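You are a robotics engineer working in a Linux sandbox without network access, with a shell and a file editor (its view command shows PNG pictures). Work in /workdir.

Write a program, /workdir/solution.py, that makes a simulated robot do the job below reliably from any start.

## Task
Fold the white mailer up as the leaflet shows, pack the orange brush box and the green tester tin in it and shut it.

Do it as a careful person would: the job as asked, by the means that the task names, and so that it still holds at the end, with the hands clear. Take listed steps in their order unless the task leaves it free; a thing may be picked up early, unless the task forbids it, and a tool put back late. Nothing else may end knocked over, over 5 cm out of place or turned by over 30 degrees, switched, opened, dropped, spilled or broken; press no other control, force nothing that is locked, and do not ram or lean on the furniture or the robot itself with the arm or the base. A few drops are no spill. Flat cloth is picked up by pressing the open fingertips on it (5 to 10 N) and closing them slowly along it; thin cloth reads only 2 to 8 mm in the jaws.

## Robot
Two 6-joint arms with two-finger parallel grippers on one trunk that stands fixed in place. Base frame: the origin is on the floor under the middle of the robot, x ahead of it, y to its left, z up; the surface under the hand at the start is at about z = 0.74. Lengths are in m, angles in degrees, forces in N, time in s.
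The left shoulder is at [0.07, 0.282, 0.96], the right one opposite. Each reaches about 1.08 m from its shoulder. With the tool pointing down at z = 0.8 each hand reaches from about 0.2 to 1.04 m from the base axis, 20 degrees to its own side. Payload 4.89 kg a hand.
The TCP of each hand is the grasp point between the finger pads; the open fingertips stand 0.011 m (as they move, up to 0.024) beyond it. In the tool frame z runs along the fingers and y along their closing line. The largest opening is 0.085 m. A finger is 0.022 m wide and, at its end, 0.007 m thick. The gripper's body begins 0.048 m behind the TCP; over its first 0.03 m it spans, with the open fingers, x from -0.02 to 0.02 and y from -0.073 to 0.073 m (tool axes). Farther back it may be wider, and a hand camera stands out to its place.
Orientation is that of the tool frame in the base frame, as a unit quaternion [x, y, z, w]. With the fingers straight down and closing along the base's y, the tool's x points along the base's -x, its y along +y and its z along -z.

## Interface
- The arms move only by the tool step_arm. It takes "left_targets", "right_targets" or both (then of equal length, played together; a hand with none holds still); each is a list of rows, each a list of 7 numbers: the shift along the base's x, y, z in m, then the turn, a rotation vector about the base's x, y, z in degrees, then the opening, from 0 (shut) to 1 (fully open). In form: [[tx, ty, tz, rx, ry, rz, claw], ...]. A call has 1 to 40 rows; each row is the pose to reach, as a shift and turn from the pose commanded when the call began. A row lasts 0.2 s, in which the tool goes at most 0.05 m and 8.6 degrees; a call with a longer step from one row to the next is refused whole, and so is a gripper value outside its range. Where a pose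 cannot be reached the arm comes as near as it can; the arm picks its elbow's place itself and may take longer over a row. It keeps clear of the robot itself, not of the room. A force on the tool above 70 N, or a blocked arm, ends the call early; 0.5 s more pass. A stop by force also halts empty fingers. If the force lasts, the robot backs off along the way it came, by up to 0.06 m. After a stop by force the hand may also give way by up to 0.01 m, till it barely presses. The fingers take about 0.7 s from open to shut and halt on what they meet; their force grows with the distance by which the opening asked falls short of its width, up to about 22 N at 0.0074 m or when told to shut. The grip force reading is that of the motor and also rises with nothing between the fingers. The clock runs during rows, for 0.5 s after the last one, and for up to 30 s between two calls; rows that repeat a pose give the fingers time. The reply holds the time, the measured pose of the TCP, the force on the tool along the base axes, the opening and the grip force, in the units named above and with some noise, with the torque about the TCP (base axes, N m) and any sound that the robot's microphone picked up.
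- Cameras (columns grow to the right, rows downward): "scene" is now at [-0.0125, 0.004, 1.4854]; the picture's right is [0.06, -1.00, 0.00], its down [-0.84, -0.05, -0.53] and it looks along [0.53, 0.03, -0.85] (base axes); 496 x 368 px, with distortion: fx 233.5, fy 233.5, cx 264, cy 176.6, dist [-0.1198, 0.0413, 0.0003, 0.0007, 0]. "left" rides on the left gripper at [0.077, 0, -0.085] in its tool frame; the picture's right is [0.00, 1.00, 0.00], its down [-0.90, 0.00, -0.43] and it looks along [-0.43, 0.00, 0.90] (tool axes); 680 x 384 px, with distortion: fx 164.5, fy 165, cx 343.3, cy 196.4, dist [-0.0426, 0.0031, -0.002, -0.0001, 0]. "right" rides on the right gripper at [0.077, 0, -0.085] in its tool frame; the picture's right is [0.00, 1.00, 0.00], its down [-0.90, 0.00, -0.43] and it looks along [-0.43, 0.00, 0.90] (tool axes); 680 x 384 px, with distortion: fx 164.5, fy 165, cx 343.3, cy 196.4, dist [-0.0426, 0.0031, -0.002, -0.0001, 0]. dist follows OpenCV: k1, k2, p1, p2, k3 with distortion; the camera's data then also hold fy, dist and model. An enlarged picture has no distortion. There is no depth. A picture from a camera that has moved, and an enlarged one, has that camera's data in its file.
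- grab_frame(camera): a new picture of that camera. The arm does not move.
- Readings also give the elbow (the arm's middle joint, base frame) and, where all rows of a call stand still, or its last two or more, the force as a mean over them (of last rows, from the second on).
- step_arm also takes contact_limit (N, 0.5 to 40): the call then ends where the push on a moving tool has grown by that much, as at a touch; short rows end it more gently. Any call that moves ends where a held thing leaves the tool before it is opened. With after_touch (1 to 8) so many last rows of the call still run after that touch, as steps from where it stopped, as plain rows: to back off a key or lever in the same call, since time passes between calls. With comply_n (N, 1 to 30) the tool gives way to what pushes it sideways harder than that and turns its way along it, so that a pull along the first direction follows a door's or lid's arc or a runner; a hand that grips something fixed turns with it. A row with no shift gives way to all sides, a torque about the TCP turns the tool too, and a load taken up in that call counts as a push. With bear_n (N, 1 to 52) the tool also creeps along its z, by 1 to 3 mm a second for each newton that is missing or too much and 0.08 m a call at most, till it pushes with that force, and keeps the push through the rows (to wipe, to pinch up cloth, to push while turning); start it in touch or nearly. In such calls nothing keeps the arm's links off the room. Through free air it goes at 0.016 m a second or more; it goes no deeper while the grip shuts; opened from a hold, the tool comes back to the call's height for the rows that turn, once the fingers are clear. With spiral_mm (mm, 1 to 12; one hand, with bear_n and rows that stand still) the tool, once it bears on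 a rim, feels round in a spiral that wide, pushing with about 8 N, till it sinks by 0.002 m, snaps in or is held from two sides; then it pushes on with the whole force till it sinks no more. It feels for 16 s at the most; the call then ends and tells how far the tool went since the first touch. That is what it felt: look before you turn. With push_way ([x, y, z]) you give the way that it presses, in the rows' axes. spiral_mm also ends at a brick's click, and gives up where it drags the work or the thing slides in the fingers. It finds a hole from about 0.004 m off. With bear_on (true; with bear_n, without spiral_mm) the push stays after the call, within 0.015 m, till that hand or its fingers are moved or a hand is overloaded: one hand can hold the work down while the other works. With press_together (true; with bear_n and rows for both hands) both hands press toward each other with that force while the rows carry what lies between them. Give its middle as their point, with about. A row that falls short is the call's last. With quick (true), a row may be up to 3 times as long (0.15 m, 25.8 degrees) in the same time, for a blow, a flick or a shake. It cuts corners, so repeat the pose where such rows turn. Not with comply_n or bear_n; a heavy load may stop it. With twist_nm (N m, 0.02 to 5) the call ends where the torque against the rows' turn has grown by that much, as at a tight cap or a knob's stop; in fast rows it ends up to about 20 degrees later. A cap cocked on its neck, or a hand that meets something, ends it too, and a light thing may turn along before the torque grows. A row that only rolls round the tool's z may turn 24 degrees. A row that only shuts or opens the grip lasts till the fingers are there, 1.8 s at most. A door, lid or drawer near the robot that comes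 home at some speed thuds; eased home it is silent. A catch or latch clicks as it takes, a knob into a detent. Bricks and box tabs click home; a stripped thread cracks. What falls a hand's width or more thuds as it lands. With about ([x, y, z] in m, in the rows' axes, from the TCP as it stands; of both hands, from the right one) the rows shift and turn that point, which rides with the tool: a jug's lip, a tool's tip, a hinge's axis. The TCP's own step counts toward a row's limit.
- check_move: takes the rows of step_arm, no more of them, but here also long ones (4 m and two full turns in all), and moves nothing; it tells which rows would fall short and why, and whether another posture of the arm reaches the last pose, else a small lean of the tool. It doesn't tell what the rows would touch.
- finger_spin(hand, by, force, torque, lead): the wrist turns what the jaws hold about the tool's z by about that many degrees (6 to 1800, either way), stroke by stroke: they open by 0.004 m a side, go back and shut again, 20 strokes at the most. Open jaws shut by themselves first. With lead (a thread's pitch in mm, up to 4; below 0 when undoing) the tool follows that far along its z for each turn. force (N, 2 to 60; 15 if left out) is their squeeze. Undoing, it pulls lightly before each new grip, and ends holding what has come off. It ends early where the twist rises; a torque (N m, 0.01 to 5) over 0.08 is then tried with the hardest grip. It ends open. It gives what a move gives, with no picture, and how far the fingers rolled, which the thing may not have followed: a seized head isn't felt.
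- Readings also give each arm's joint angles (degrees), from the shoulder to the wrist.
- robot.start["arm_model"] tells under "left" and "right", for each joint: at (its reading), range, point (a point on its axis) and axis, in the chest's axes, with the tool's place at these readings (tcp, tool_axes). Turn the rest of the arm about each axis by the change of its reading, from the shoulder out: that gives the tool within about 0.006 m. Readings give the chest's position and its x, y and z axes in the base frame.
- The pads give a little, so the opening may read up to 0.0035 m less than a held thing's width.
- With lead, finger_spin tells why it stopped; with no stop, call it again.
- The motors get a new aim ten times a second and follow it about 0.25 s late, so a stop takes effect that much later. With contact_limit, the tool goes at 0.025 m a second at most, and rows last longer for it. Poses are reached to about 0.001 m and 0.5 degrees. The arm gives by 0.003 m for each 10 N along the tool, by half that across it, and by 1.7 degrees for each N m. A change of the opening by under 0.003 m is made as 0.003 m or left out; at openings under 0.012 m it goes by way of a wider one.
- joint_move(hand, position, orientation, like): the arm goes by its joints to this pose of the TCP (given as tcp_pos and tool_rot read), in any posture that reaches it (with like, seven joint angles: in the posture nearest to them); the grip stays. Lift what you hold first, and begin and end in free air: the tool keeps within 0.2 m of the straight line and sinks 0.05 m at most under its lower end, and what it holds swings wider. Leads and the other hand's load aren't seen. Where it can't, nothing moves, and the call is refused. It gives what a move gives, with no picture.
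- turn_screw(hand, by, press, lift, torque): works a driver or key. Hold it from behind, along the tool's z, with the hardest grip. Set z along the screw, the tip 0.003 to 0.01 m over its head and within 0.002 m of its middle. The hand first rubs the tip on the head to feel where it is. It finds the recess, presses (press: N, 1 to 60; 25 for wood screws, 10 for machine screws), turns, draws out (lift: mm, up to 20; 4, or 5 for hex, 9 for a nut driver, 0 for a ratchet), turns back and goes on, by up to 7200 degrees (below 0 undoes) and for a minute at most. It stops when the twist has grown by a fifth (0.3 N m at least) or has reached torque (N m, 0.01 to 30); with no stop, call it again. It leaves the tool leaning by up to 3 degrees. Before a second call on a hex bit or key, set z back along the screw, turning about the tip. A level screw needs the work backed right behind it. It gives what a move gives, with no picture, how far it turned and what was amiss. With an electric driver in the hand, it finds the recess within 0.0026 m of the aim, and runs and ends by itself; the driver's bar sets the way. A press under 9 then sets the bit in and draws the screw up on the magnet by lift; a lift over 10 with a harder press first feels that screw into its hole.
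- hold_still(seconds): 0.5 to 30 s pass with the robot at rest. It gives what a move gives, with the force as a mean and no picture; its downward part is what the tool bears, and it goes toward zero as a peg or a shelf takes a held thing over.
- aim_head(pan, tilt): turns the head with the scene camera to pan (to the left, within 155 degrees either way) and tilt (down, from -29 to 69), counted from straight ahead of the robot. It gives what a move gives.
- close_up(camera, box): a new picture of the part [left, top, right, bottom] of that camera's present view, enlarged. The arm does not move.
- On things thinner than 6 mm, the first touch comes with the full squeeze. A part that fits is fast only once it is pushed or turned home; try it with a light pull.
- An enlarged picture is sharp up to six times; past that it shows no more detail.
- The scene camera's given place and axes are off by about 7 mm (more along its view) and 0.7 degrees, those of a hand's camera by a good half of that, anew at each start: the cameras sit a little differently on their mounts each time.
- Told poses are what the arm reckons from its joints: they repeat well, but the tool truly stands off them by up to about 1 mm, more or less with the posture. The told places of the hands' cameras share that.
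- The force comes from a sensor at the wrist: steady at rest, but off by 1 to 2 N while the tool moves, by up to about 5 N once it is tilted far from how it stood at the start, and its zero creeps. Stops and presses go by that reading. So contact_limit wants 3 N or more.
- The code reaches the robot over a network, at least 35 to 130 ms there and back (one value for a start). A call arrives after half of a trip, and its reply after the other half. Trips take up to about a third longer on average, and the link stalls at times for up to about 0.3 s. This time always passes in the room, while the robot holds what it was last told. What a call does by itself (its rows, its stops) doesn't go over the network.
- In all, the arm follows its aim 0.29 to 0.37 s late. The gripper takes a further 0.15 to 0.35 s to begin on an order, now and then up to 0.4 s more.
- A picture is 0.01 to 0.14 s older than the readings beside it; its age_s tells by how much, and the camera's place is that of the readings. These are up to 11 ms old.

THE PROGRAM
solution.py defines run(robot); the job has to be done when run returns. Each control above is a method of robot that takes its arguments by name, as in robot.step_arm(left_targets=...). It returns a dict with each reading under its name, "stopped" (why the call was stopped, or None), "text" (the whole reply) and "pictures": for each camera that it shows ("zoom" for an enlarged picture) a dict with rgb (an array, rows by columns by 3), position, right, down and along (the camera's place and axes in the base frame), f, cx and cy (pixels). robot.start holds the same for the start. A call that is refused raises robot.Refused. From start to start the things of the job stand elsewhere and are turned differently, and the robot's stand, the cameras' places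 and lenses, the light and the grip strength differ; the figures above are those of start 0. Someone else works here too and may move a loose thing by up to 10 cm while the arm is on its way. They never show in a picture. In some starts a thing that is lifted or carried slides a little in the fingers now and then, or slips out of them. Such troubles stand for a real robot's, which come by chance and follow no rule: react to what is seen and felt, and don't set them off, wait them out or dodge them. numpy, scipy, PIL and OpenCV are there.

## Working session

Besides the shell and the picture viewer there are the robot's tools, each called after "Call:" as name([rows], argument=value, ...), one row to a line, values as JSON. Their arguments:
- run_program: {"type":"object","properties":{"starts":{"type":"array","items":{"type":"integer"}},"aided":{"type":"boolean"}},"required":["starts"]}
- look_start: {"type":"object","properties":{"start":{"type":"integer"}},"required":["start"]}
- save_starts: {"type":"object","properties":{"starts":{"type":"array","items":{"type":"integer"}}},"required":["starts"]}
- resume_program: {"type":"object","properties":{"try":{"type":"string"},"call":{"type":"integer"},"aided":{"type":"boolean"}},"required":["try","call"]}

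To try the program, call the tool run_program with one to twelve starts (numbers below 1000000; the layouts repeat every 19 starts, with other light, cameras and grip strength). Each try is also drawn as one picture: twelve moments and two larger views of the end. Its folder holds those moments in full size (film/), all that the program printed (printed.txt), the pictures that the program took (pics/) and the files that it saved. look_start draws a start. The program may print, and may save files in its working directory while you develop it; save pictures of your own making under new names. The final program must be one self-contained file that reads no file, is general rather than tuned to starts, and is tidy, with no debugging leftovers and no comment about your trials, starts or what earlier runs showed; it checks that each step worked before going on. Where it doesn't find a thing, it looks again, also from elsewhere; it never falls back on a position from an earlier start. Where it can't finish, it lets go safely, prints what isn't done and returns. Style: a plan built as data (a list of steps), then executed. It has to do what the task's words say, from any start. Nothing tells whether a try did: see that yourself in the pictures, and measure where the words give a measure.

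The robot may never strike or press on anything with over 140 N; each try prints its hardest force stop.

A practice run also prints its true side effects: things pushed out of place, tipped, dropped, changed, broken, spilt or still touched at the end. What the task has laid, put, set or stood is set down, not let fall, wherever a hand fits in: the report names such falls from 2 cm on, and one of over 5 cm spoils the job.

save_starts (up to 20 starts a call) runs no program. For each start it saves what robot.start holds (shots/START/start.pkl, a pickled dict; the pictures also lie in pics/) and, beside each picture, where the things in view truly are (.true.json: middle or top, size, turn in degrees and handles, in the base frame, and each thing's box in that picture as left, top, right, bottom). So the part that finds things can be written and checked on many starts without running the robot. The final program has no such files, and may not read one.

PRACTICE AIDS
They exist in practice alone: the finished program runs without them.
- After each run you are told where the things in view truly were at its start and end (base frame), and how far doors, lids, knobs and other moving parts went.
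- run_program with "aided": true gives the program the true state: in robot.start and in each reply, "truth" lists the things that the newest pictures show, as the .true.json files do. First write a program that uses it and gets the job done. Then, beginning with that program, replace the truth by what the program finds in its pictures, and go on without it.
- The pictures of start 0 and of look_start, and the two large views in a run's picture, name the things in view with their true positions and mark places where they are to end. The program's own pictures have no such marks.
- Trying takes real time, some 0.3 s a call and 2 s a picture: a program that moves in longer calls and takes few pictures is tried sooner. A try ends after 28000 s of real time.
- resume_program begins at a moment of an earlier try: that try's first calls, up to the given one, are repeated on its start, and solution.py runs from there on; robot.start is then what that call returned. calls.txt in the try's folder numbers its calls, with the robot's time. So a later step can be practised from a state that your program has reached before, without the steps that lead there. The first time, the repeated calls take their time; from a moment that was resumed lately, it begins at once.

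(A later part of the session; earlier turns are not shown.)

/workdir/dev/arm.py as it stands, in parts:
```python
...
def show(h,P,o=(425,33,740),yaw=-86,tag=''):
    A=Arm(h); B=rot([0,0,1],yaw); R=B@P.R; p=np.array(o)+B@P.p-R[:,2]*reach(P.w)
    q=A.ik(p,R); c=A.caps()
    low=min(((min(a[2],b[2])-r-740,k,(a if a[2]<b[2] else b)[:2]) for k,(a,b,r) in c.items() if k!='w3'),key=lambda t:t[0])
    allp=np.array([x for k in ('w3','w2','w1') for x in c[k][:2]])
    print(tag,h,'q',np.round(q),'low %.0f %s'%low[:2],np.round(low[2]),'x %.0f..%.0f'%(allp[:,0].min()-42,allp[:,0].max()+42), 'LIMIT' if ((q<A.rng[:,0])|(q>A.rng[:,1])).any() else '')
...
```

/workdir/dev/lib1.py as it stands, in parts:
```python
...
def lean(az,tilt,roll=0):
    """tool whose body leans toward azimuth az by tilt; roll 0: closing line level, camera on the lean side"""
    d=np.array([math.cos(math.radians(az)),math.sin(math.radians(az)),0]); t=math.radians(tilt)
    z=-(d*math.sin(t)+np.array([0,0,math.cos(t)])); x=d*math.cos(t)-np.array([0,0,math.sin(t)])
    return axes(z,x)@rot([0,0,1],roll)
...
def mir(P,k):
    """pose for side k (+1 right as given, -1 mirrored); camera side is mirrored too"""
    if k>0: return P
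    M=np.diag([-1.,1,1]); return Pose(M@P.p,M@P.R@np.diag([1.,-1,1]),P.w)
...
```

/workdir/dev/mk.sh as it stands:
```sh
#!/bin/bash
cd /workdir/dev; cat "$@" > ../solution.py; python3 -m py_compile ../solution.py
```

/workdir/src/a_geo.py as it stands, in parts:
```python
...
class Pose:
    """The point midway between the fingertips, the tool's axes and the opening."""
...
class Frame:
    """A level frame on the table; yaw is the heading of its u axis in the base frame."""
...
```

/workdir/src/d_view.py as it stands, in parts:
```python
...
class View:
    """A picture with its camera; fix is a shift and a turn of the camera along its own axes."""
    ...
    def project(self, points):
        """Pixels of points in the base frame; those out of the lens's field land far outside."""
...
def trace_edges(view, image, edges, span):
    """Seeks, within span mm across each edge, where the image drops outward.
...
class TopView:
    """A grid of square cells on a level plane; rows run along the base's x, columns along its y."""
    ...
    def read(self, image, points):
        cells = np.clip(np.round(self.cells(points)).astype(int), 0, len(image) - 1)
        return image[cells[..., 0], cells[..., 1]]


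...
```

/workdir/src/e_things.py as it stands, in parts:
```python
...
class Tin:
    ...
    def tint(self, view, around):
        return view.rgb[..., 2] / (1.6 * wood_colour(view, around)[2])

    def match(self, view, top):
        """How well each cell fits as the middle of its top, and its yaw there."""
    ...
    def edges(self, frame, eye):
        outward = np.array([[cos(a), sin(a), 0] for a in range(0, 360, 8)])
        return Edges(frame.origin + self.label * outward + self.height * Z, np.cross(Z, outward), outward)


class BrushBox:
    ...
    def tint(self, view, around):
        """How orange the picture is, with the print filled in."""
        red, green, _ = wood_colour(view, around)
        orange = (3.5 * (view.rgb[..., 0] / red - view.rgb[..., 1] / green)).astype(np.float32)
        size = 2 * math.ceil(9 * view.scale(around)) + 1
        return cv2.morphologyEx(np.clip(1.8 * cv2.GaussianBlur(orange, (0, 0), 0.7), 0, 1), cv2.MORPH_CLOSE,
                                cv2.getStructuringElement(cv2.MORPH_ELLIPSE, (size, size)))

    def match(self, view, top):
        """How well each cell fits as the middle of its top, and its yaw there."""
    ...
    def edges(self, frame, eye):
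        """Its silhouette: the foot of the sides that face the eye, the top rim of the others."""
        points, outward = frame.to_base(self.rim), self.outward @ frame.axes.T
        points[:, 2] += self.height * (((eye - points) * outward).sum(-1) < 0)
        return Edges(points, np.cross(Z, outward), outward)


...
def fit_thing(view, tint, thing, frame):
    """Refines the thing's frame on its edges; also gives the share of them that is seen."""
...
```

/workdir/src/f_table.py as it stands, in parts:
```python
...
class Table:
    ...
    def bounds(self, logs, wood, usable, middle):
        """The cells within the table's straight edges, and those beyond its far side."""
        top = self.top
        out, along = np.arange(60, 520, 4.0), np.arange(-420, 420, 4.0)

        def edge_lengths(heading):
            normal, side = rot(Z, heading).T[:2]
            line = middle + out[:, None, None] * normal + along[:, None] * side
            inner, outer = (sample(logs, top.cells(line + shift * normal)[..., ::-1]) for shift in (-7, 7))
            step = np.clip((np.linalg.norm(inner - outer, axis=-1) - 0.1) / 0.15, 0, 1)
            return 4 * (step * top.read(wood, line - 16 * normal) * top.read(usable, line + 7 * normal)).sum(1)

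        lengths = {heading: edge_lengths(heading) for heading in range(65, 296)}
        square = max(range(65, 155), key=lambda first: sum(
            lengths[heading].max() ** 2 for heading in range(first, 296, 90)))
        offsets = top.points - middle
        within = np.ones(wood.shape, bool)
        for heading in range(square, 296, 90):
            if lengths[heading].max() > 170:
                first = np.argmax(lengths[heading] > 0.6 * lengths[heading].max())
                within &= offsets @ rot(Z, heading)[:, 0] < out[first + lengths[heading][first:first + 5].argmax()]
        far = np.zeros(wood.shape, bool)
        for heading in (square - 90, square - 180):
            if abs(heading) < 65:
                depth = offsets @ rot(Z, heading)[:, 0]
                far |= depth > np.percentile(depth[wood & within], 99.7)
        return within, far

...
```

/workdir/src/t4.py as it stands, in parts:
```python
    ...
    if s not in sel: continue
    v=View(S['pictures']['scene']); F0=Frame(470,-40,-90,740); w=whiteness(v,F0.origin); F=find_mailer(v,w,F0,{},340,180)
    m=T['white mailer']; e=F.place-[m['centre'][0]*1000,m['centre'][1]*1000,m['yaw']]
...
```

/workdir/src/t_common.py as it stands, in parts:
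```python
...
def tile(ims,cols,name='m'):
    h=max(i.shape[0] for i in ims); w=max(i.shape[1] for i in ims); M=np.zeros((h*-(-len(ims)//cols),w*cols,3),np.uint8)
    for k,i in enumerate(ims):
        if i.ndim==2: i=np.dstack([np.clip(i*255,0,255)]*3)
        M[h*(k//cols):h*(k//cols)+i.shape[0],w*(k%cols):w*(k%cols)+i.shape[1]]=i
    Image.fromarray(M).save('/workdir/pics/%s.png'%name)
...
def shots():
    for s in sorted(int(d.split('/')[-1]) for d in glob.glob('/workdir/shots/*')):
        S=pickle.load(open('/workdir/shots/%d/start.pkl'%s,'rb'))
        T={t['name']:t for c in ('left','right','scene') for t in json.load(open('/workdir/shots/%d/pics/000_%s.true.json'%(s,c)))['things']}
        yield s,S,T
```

View /workdir/pics/m.png

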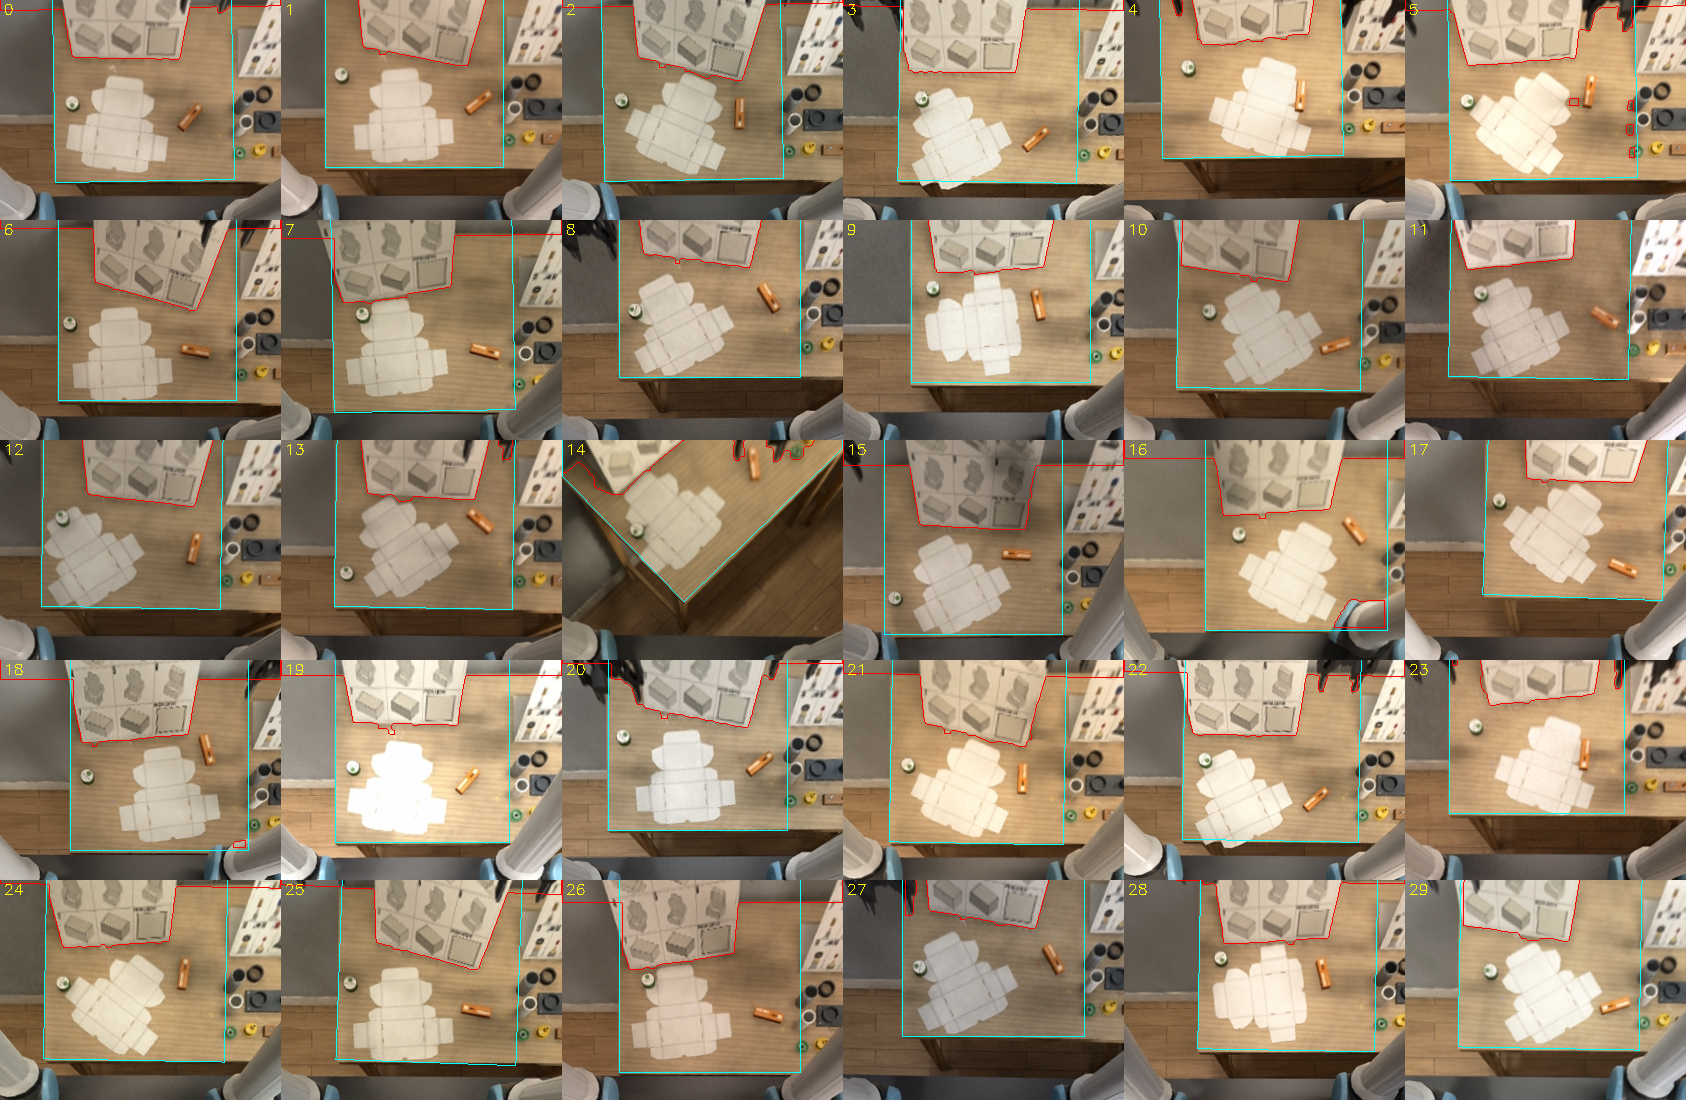

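```bash
cd /workdir/src && python3 - <<'E'
s=open('f_table.py').read()
s=s.replace('''            return 4 * (step * top.read(wood, line - 16 * normal) * top.read(usable, line + 7 * normal)).sum(1)
''','''            step = step * top.read(wood, line - 16 * normal) * top.read(usable, line + 7 * normal)
            return 4 * ndimage.grey_opening(ndimage.uniform_filter1d(step, 3), (1, 32)).sum(1)
''').replace("max() > 170","max() > 120")
open('f_table.py','w').write(s)
E
cat > t5.py <<'E'
from t_common import *
ims=[]
for s,S,T in shots():
    if s not in (8,17,18,30): continue
    v=View(S['pictures']['scene']); t=T[BRUSH.name]; c=np.array(t['centre'])*1000; c[2]=740
    top=TopView(c+16*Z,100,2); sc,yw=BRUSH.match(v,top); i=np.unravel_index(sc.argmax(),sc.shape); print(s,t['yaw'],yw[i],sc.max(),top.points[i]-c)
    F=Frame(*top.points[i][:2],yw[i],740); ti=BRUSH.tint(v,c); G,seen=fit_thing(v,ti,BRUSH,F); print(G.place,seen)
    p0=v.project(c).astype(int)-25; im=np.dstack([cv2.resize(ti[p0[1]:p0[1]+50,p0[0]:p0[0]+50],None,fx=7,fy=7)*255]*3).clip(0,255).astype(np.uint8)
    e=BRUSH.edges(G,v.eye); f,n,d=trace_edges(v,ti,e,8)
    for P,col in ((v.project(e.points),(255,0,0)),(f,(0,200,0))):
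        for p in P: cv2.circle(im,tuple(((p-p0+.5)*7).astype(int).tolist()),2,col,-1)
    ims.append(im)
tile(ims,4)
E
python3 t5.py
```

```text
8 -149.0 -132.0 0.47631744 [-2. -8. 16.]
[ 639.88 -298.37 -138.07] 0.8833333333333333
17 -113.0 -108.0 0.566053 [-16.   8.  16.]
[ 436.96 -344.46 -102.55] 0.8166666666666667
18 -165.0 -156.0 0.56126964 [-4. -2. 16.]
[ 595.43 -303.71 -165.34] 1.0
30 -122.0 -114.0 0.5598638 [ 0. -4. 16.]
[ 575.15 -276.56 -108.78] 0.7666666666666667
```

View /workdir/pics/m.png

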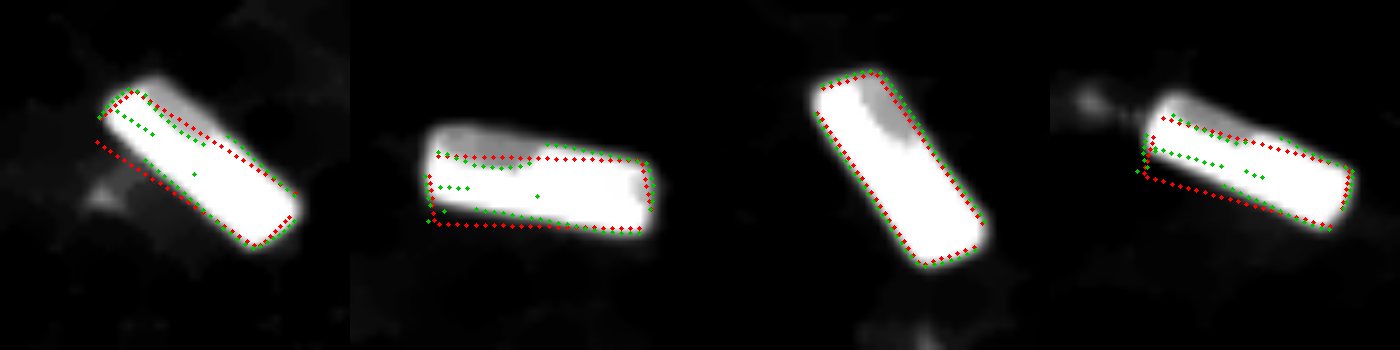

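```bash
cd /workdir; ls runs/042_start1 runs/041_start1 | head -20; for r in 020 024 030 033 035 039 040 041 042; do echo "== $r"; tail -n 14 runs/${r}_start1/printed.txt | cut -c1-170; done 2>/dev/null | tail -n 60; cd dev; cat > q.py <<'E'
exec(open('arm.py').read().split("if __name__")[0])
for t in (50,55,60,65):
  for o,yaw in (((350,20,740),-90),((450,20,740),-100),((600,-20,740),-50)):
    show('left',mir(Pose([45,225,12],lean(0,t,180)),-1),o,yaw,tag='%d'%t)
E
python3 q.py
```

```text
runs/041_start1:
calls.txt
film
film.png
pics
printed.txt
solution.py

runs/042_start1:
calls.txt
film
film.png
pics
printed.txt
solution.py
== 039
  set L -0.1,20.7,8.7 w53 F1.0,1.2,1.0
[packed] BOX 0,0,1 yaw -90 tilt 0; Lwall top 96; Rwing 8; Lfront ear 90; Rwall top 96; Louter 90; Linner 85; Lback ear 90; Rfront ear 90; Router 90; Rinner 85
  lid L -54.7,55.6,112.5 w2 F-3.0,1.5,0.7
  flap L -55.6,55.0,112.4 w2 F-2.4,0.7,0.8 | R 25.9,19.0,158.5 w0 F1.3,-0.0,1.8
[over] BOX 0,0,1 yaw -91 tilt 0; tuck flap 100; Lwall top 96; Rwing 8; Lback ear 90; Linner 84; Louter 90; back 90; Rwall top 96; Rinner 84; Router 90
[rest] BOX 0,0,1 yaw -90 tilt 0; tuck flap 58; Lwall top 96; Lback ear 90; Linner 84; Louter 90; back 90; Rwing 8; front 90; Rwall top 96; Rinner 84
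  wing L -55.6,55.5,112.4 w2 F-4.0,2.5,0.8 | R 55.1,32.7,90.2 w0 F2.7,-2.4,-2.2
[over] BOX 0,1,1 yaw -90 tilt 0; Rwing 149; Rwall top 95; Rinner 84; Router 90; tuck flap 58; Lwall top 96; Lback ear 90; back 90; Linner 84; Louter 90
[rest] BOX 0,0,1 yaw -90 tilt 0; tuck flap 58; Lwall top 95; Lback ear 90; Linner 84; Louter 90; back 90; Rwing 88; front 90; Rwall top 95; Router 90
[free] BOX 0,0,1 yaw -90 tilt 0; Rwing 88; Rwall top 95; Lwall top 95; Router 90; Rinner 84; Louter 90; Linner 84; Lback ear 90; tuck flap 58
  wing L -54.7,32.1,90.9 w0 F-1.8,1.4,1.1 | R 25.6,-53.5,24.9 w2 F1.8,-0.3,-0.7
[over] BOX 1,-0,1 yaw -91 tilt 0; Lwing 142; front 90; Lwall top 95; Rwall top 95; Rinner 84; Router 90; lid -2; Lback ear 90; Linner 84; Louter 90; tuck flap 58; back 89
[rest] BOX 0,0,1 yaw -90 tilt 0; front 90; Rwall top 95; Rinner 84; Router 90; back 89; Rwing 88; Linner 84; Lwall top 95; Louter 90; Lback ear 90; Lwing 84
[free] BOX 0,0,1 yaw -90 tilt 0; Lwing 84; Rwall top 95; Rwing 88; Lwall top 95; front 90; Router 90; Rinner 84; tuck flap 58; Louter 90; Lback ear 90; Linner 84
== 040
[] BOX 0,0,1 yaw -90 tilt 0; lid 28; tuck flap 80; back 92; Lback ear 90; Lwing 83; Rwing 88; front 90; Linner 84; Lwall top 95; Louter 90; Rwall top 95; Rinner 84
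  OFF right 11.6
  (67, 107) L -10.7,67.1,32.4 w0 F-4.1,1.9,-0.1 | R -0.8,-4.5,83.2 w77 F4.7,13.2,41.1
[] BOX 0,0,1 yaw -90 tilt 0; lid 30; back 92; tuck flap 84; Lback ear 90; Lwing 83; Rwing 88; front 90; Linner 84; Lwall top 95; Louter 90; Rwall top 95; Rinner 84
  STOPPED: stopped in row 6 (right hand): the force on the tool passed its limit at 74 N (the readings are from after the
  (72, 104) L -11.4,67.5,32.0 w0 F-4.2,3.0,0.1 | R -0.6,-4.5,83.2 w71 F2.7,-1.0,12.6
[] BOX -0,-10,3 yaw -90 tilt 2; lid 28; tuck flap 93; back 91; Lback ear 90; Lwing 84; Rwing 88; front 90; Lwall top 97; Rwall top 95; Linner 83; Louter 90; Rinner 84
  open L -11.1,67.0,32.5 w0 F-4.2,1.8,0.5 | R -0.7,-13.0,82.0 w85 F0.7,0.4,9.9
[] BOX -0,-2,1 yaw -90 tilt 0; lid 33; back 91; tuck flap 73; Lback ear 90; front 90; Lwing 85; Rwing 88; Linner 83; Lwall top 97; Rwall top 95; Louter 90; Rinner 84
  OFF right 15.4
  down L -11.2,67.8,32.6 w0 F-3.6,6.5,-1.0 | R -1.4,-7.4,70.9 w86 F4.6,-0.3,41.9
[] BOX -0,-1,8 yaw -90 tilt 8; lid 52; back 90; tuck flap 75; front 90; Lback ear 90; Lwing 88; Rwing 88; Lwall top 97; Linner 83; Rwall top 95; Louter 90; Rinner 84
  OFF right 21.6
[let go] BOX 1,-4,1 yaw -90 tilt 0; lid 33; tuck flap 66; back 90; Lback ear 90; Lwing 84; Rwing 88; front 90; Linner 83; Lwall top 97; Louter 90; Rwall top 95; Rinner 84
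== 041
[] BOX 0,1,1 yaw -90 tilt 0; tuck flap 93; lid 42; back 91; Linner 84; Lwing 92; Lwall top 95; Rwing 91; Louter 90; Rwall top 95; front 90; Lfront ear 90; Rinner 84
  (55, 104) L -10.8,67.2,32.9 w0 F-3.4,3.3,0.1 | R -0.2,-7.0,92.4 w71 F0.6,-2.1,1.7
[] BOX 0,3,1 yaw -90 tilt 0; lid 52; tuck flap 98; back 91; Lwing 92; Rwing 91; Linner 84; Lwall top 95; Louter 90; front 90; Rwall top 95; Rinner 84; Lfront ear 90
  (62, 108) L -10.8,67.3,32.9 w0 F-3.6,3.6,-0.1 | R -0.3,-9.7,80.3 w71 F0.1,-1.2,1.1
[] BOX 0,3,1 yaw -90 tilt 0; lid 59; tuck flap 101; back 91; front 90; Lwing 92; Rwing 91; Linner 84; Lwall top 95; Louter 90; Rwall top 95; Rinner 84; Lfront ear 90
  (67, 107) L -10.8,67.3,32.9 w0 F-3.9,3.6,-0.1 | R -0.2,-11.3,71.5 w71 F0.3,-1.6,1.0
[] BOX 0,3,1 yaw -90 tilt 0; lid 62; tuck flap 101; back 91; front 90; Lwing 92; Rwing 91; Linner 84; Lwall top 95; Louter 90; Rwall top 95; Rinner 84; Lfront ear 90
  (72, 104) L -10.7,67.0,32.9 w0 F-3.9,2.5,0.2 | R -0.3,-12.9,65.6 w71 F0.8,-1.5,4.8
[] BOX 0,0,1 yaw -90 tilt 0; lid 69; tuck flap 105; back 91; front 91; Lwing 92; Rwing 91; Lwall top 95; Rwall top 95; Linner 84; Louter 90; Rinner 84; Lfront ear 90
  open L -10.7,67.1,32.8 w0 F-3.8,2.6,0.2 | R -0.6,-21.2,62.6 w85 F0.3,0.1,-0.2
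[] BOX 0,0,1 yaw -90 tilt 0; lid 79; tuck flap 99; back 91; front 90; Lwing 92; Rwing 91; Lwall top 95; Rwall top 95; Linner 84; Louter 90; Rinner 84; Lfront ear 90
  down L -10.7,67.0,32.9 w0 F-3.8,2.4,0.3 | R -0.8,-20.4,57.2 w85 F0.4,-0.0,3.6
[] BOX 0,0,1 yaw -90 tilt 0; lid 84; back 91; tuck flap 95; front 90; Lwing 92; Rwing 91; Lwall top 95; Rwall top 95; Linner 84; Rinner 84; Louter 90; Lfront ear 90
[let go] BOX 0,0,1 yaw -90 tilt 0; back 91; lid 85; tuck flap 94; front 90; Lwing 92; Linner 84; Lwall top 95; Louter 90; Rwall top 95; Rwing 91; Rinner 84; Lfront ear 90
== 042
  58 R -0.0,-30.1,58.1 w60 F0.2,-0.4,0.3
[] BOX 0,0,1 yaw -90 tilt 0; lid 87; tuck flap 92; front 90; Rwing 91; Rwall top 95; Lwing 92; Lwall top 95; back 91; Rfront ear 90; Lfront ear 90; Rinner 84; Linner 84
  56 R 0.2,-30.0,56.3 w60 F0.6,-0.5,0.4
[] BOX 0,0,1 yaw -90 tilt 0; lid 89; tuck flap 91; front 90; Rwall top 95; Rwing 91; Lwing 92; Lwall top 95; back 91; Rfront ear 90; Lfront ear 90; Rinner 84; Linner 84
  55 R 0.2,-30.0,55.5 w60 F0.7,-0.5,0.6
[] BOX 0,0,1 yaw -90 tilt 0; lid 89; tuck flap 90; front 90; Rwall top 95; Rwing 91; Lwing 92; Lwall top 95; back 91; Rfront ear 90; Lfront ear 90; Rinner 84; Linner 84
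  54 R 0.1,-29.9,54.9 w60 F0.6,-0.5,0.4
[] BOX 0,0,1 yaw -90 tilt 0; lid 90; tuck flap 90; front 90; Rwall top 95; Rwing 91; Lwall top 95; Lwing 92; back 91; Rfront ear 90; Lfront ear 90; Rinner 84; Linner 84
  53 R 0.1,-30.0,53.4 w60 F0.1,0.1,0.4
[] BOX 0,0,1 yaw -90 tilt 0; lid 91; tuck flap 89; front 90; Rwall top 95; Rwing 91; Lwall top 95; Lwing 92; back 91; Rfront ear 90; Lfront ear 90; Rinner 84; Linner 84
  52 R -0.0,-30.3,52.8 w60 F0.3,-0.2,0.6
[] BOX 0,0,1 yaw -90 tilt 0; lid 91; tuck flap 88; front 90; Rwall top 95; Lwall top 95; Rwing 91; Lwing 92; back 91; Rfront ear 90; Lfront ear 90; Rinner 84; Linner 84
[let go] BOX 0,0,1 yaw -90 tilt 0; Lwall top 95; Louter 90; Lwing 92; Linner 84; Lfront ear 90; Rwall top 95; back 91; Router 90; Rfront ear 90; lid 91; Rwing 91; Rinner 
[later] BOX 0,0,1 yaw -90 tilt 0; Lwall top 95; Louter 90; Lwing 92; Linner 84; Lfront ear 90; Rwall top 95; back 91; Router 90; Rfront ear 90; lid 91; Rwing 91; Rinner 8
50 left q [  2.  40. 118. 161.  40.  93.] low 136 w2 [455. 273.] x 413..617 
50 left q [  5.  49.  91. 135.  40.  83.] low 141 w2 [715. 226.] x 554..759 
50 left q [ -3.  50. 109. 195.  52. 139.] low 71 w2 [515. 310.] x 473..699 
55 left q [  0.  42. 118. 161.  35.  91.] low 122 w2 [455. 284.] x 413..617 
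55 left q [  4.  51.  91. 134.  35.  80.] low 123 w2 [717. 240.] x 557..762 
55 left q [ -4.  53. 109. 202.  48. 141.] low 46 w2 [511. 319.] x 469..693 
60 left q [ -1.  44. 118. 161.  30.  88.] low 103 w2 [575. 296.] x 413..617 
60 left q [  3.  52.  91. 131.  31.  76.] low 103 w2 [719. 252.] x 560..764 
60 left q [ -5.  57. 109. 210.  45. 144.] low 19 w2 [510. 328.] x 468..687 
65 left q [ -2.  47. 118. 160.  25.  85.] low 83 w2 [575. 306.] x 414..617 
65 left q [  2.  54.  91. 128.  26.  72.] low 83 w2 [721. 263.] x 564..766 
65 left q [ -6.  60. 108. 218.  41. 148.] low -9 w2 [512. 335.] x 466..683 
```

```bash
cd /workdir/src; ls -la; wc -l *.py; cat mk.sh; cat a_geo.py b_arms.py
```

```text
total 5144
drwxr-xr-x 2 agent agent    4096 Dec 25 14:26 .
drwxr-xr-x 9 agent agent    4096 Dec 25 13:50 ..
-rw-r--r-- 1 agent agent    3983 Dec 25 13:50 a_geo.py
-rw-r--r-- 1 agent agent 5174528 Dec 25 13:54 avg.npy
-rw-r--r-- 1 agent agent    5300 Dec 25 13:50 b_arms.py
-rw-r--r-- 1 agent agent    4048 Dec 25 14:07 c_card.py
-rw-r--r-- 1 agent agent    2005 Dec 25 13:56 cal.pkl
-rw-r--r-- 1 agent agent   12199 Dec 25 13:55 d_view.py
-rw-r--r-- 1 agent agent    5846 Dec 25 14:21 e_things.py
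-rw-r--r-- 1 agent agent    4818 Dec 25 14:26 f_table.py
-rwxr-xr-x 1 agent agent      93 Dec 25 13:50 mk.sh
-rw-r--r-- 1 agent agent     880 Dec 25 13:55 t1.py
-rw-r--r-- 1 agent agent     495 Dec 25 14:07 t2.py
-rw-r--r-- 1 agent agent    1104 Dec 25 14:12 t3.py
-rw-r--r-- 1 agent agent     832 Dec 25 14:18 t4.py
-rw-r--r-- 1 agent agent     833 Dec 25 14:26 t5.py
-rw-r--r-- 1 agent agent    2661 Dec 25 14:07 t_common.py
-rw-r--r-- 1 agent agent    1338 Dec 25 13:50 x_collect.py
  124 a_geo.py
  117 b_arms.py
   92 c_card.py
  244 d_view.py
  118 e_things.py
   87 f_table.py
   13 t1.py
   10 t2.py
   17 t3.py
   14 t4.py
   13 t5.py
   41 t_common.py
   24 x_collect.py
  914 total
#!/bin/bash
cd /workdir/src; cat "$@" > ../solution.py; python3 -m py_compile ../solution.py
"""Folds the white mailer, packs the brush box and the tester tin in it, and shuts it.

Lengths are in mm, angles in degrees, forces in N. Work on the mailer is written in its own
frame: the origin is on the table under the middle of its floor, u points to its right as seen
from its front, v toward its lid and z up.
"""
import math
from collections import namedtuple
from functools import partial

import cv2
import numpy as np
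from scipy import ndimage
from scipy.spatial.transform import Rotation

HANDS = ("left", "right")
SIDE = {"left": -1, "right": 1}
OTHER = {"left": "right", "right": "left"}
U, V, Z = np.eye(3)


class Trouble(Exception):
    """Something kept a step from going as planned."""


# ---------------------------------------------------------------- geometry

def unit(vector):
    vector = np.asarray(vector, float)
    return vector / np.linalg.norm(vector, axis=-1, keepdims=True)


def cos(angle):
    return np.cos(np.radians(angle))


def sin(angle):
    return np.sin(np.radians(angle))


def wrap(angle, period=360):
    return (angle + period / 2) % period - period / 2


def rot(axis, angle):
    x, y, z = unit(axis)
    cross = np.array([[0, -z, y], [z, 0, -x], [-y, x, 0]])
    return np.eye(3) + sin(angle) * cross + (1 - cos(angle)) * cross @ cross


def turn_between(start, end):
    return Rotation.from_matrix(end @ start.T).as_rotvec(degrees=True)


def tool(lean_u=0, lean_v=0, camera=-90):
    """Axes of a downward tool with its camera at that azimuth, leant toward +u, then toward +v."""
    side = np.array([cos(camera), sin(camera), 0])
    return rot(U, -lean_v) @ rot(V, lean_u) @ np.column_stack([side, np.cross(-Z, side), -Z])


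def tip_reach(opening):
    """How far the fingertips stand beyond the TCP."""
    return math.sqrt(57.5 ** 2 - (opening / 2 - 5.7) ** 2) - 33


class Pose:
    """The point midway between the fingertips, the tool's axes and the opening."""

    def __init__(self, tip, axes, opening=0):
        self.tip, self.axes, self.opening = np.array(tip, float), axes, float(opening)

    def by(self, u=0, v=0, z=0):
        return Pose(self.tip + (u, v, z), self.axes, self.opening)

    def at_height(self, z):
        return self.by(z=z - self.tip[2])

    def opened(self, opening):
        return Pose(self.tip, self.axes, opening)

    def back(self, distance):
        return self.by(*-distance * self.axes[:, 2])

    def turned(self, axis, angle, about):
        turn = rot(axis, angle)
        return Pose(about + turn @ (self.tip - about), turn @ self.axes, self.opening)

    def of(self, hand):
        """This pose of the right hand as it is, or mirrored for the left hand."""
        flip = np.array([SIDE[hand], 1, 1])
        return Pose(self.tip * flip, flip[:, None] * self.axes * (1, SIDE[hand], 1), self.opening)

    def toward(self, other, share):
        turn = Rotation.from_rotvec(share * turn_between(self.axes, other.axes), degrees=True)
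        return Pose(self.tip + share * (other.tip - self.tip), turn.as_matrix() @ self.axes,
                    self.opening + share * (other.opening - self.opening))

    @property
    def tcp(self):
        return self.tip - tip_reach(self.opening) * self.axes[:, 2]


class Frame:
    """A level frame on the table; yaw is the heading of its u axis in the base frame."""

    def __init__(self, x, y, yaw, z):
        self.origin, self.yaw, self.axes = np.array([x, y, z], float), float(yaw), rot(Z, yaw)

    @property
    def place(self):
        return np.array([*self.origin[:2], self.yaw])

    def to_base(self, points):
        return self.origin + np.asarray(points, float) @ self.axes.T

    def from_base(self, points):
        return (np.asarray(points, float) - self.origin) @ self.axes

    def pose_to_base(self, pose):
        return Pose(self.to_base(pose.tip), self.axes @ pose.axes, pose.opening)

    def pose_from_base(self, pose):
        return Pose(self.from_base(pose.tip), self.axes.T @ pose.axes, pose.opening)


# ---------------------------------------------------------------- the arms

FULL_OPENING = 85
TRAVEL_HEIGHT = 235


class Arms:
    """Moves the hands along poses that are given in self.frame."""

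    def __init__(self, robot, table):
        self.robot, self.reading = robot, robot.start
        self.frame = Frame(0, 0, -90, table)
        self.aims = {hand: self.measured(hand) for hand in HANDS}
        self.clicks = 0

    def take(self, reply):
        self.reading = reply
        self.clicks += sum(line.count("click") for line in reply["text"].splitlines() if "heard" in line)
        return reply

    def opening(self, hand):
        return min(FULL_OPENING, 1000 * self.reading[hand + "_opening"])

    def measured(self, hand):
        axes = Rotation.from_quat(self.reading[hand + "_tool_rot"]).as_matrix()
        tcp, opening = 1000 * np.array(self.reading[hand + "_tcp_pos"]), self.opening(hand)
        return Pose(tcp + tip_reach(opening) * axes[:, 2], axes, opening)

    def at(self, hand):
        """The pose that the hand was last sent to."""
        return self.frame.pose_from_base(self.aims[hand])

    def felt(self, hand):
        """The pose that the hand has."""
        return self.frame.pose_from_base(self.measured(hand))

    def adopt(self, hand):
        """Count further moves from where the hand is, keeping the opening asked."""
        real, asked = self.measured(hand), self.aims[hand].opening
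        self.aims[hand] = Pose(real.tcp + tip_reach(asked) * real.axes[:, 2], real.axes, asked)

    def rows(self, hand, path, step, turn):
        rows, last = [], self.aims[hand]
        for pose in map(self.frame.pose_to_base, path):
            length = max(np.linalg.norm(pose.tip - last.tip), np.linalg.norm(pose.tcp - last.tcp))
            angle = np.linalg.norm(turn_between(last.axes, pose.axes))
            count = math.ceil(max(length / step, angle / turn, 0.5) - 1e-6)
            rows += [last.toward(pose, (i + 1) / count) for i in range(count)]
            last = pose
        return rows

    def targets(self, hand, rows):
        start = self.aims[hand]
        return [[*map(float, (row.tcp - start.tcp) / 1000), *map(float, turn_between(start.axes, row.axes)),
                 float(np.clip(row.opening / FULL_OPENING, 0, 1))] for row in rows]

    def move(self, hand, *path, step=30, turn=8, loaded=False, **options):
        """Go along the path. Tells whether a touch that was asked for ended the move."""
        rows = self.rows(hand, path, step, turn)
        for _ in range(len(rows) // 20 + 5):
            targets = self.targets(hand, rows[:40])
            while max(np.linalg.norm(target[3:6]) for target in targets) > 150:
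                targets.pop()
            sent = rows[:len(targets)]
            stopped = self.take(self.robot.step_arm(**{hand + "_targets": targets}, **options))["stopped"]
            self.aims[hand] = sent[-1]
            if stopped:
                gaps = [np.linalg.norm(row.tcp - self.measured(hand).tcp) for row in sent]
                self.aims[hand] = sent[int(np.argmin(gaps))]
                self.adopt(hand)
                if "as much as was asked" in stopped:
                    return True
                if loaded or "held thing" not in stopped:
                    raise Trouble(f"the {hand} hand was stopped: {stopped}")
                rows = rows[int(np.argmin(gaps)):]
                continue
            if "bear_n" in options:
                self.adopt(hand)
            rows = rows[len(sent):]
            if not rows:
                return False
        raise Trouble(f"the {hand} hand was stopped again and again")

    def travel(self, hand, *path, **options):
        """Go through free air and make sure that the hand has arrived."""
        for _ in range(3):
            self.move(hand, *path, **options)
            self.adopt(hand)
            if np.linalg.norm(self.at(hand).tip - path[-1].tip) < 2.5:
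                return
            path = path[-1:]
        raise Trouble(f"the {hand} hand does not reach its place")

    def jaws(self, hand, opening, rows=4):
        """Open or shut the fingers where they are; gives the opening that they come to."""
        self.move(hand, *[self.at(hand).opened(opening)] * rows)
        return self.opening(hand)

    def bear(self, hand, force, way, *path, **options):
        """Push that hard along way, where the hand is or while it follows the path."""
        way = [float(part) for part in self.frame.axes @ way]
        self.move(hand, *(path or [self.at(hand)] * 8), bear_n=force, push_way=way, **options)

    def wait(self, seconds):
        self.take(self.robot.hold_still(seconds=seconds))

    def come(self, hand, *path, **options):
        """From the hand's resting place, come down from above to the first pose and go on."""
        self.travel(hand, path[0].at_height(max(TRAVEL_HEIGHT, path[0].tip[2])), *path, **options)

    def rest(self, hand):
        """Go up, and to the side where the hand hides nothing from the head."""
        aside = Pose([400, -360 * SIDE[hand], self.frame.origin[2] + TRAVEL_HEIGHT], tool(camera=180), FULL_OPENING)
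        here = self.at(hand)
        self.travel(hand, here.at_height(max(TRAVEL_HEIGHT, here.tip[2])), self.frame.pose_from_base(aside), step=45)
```

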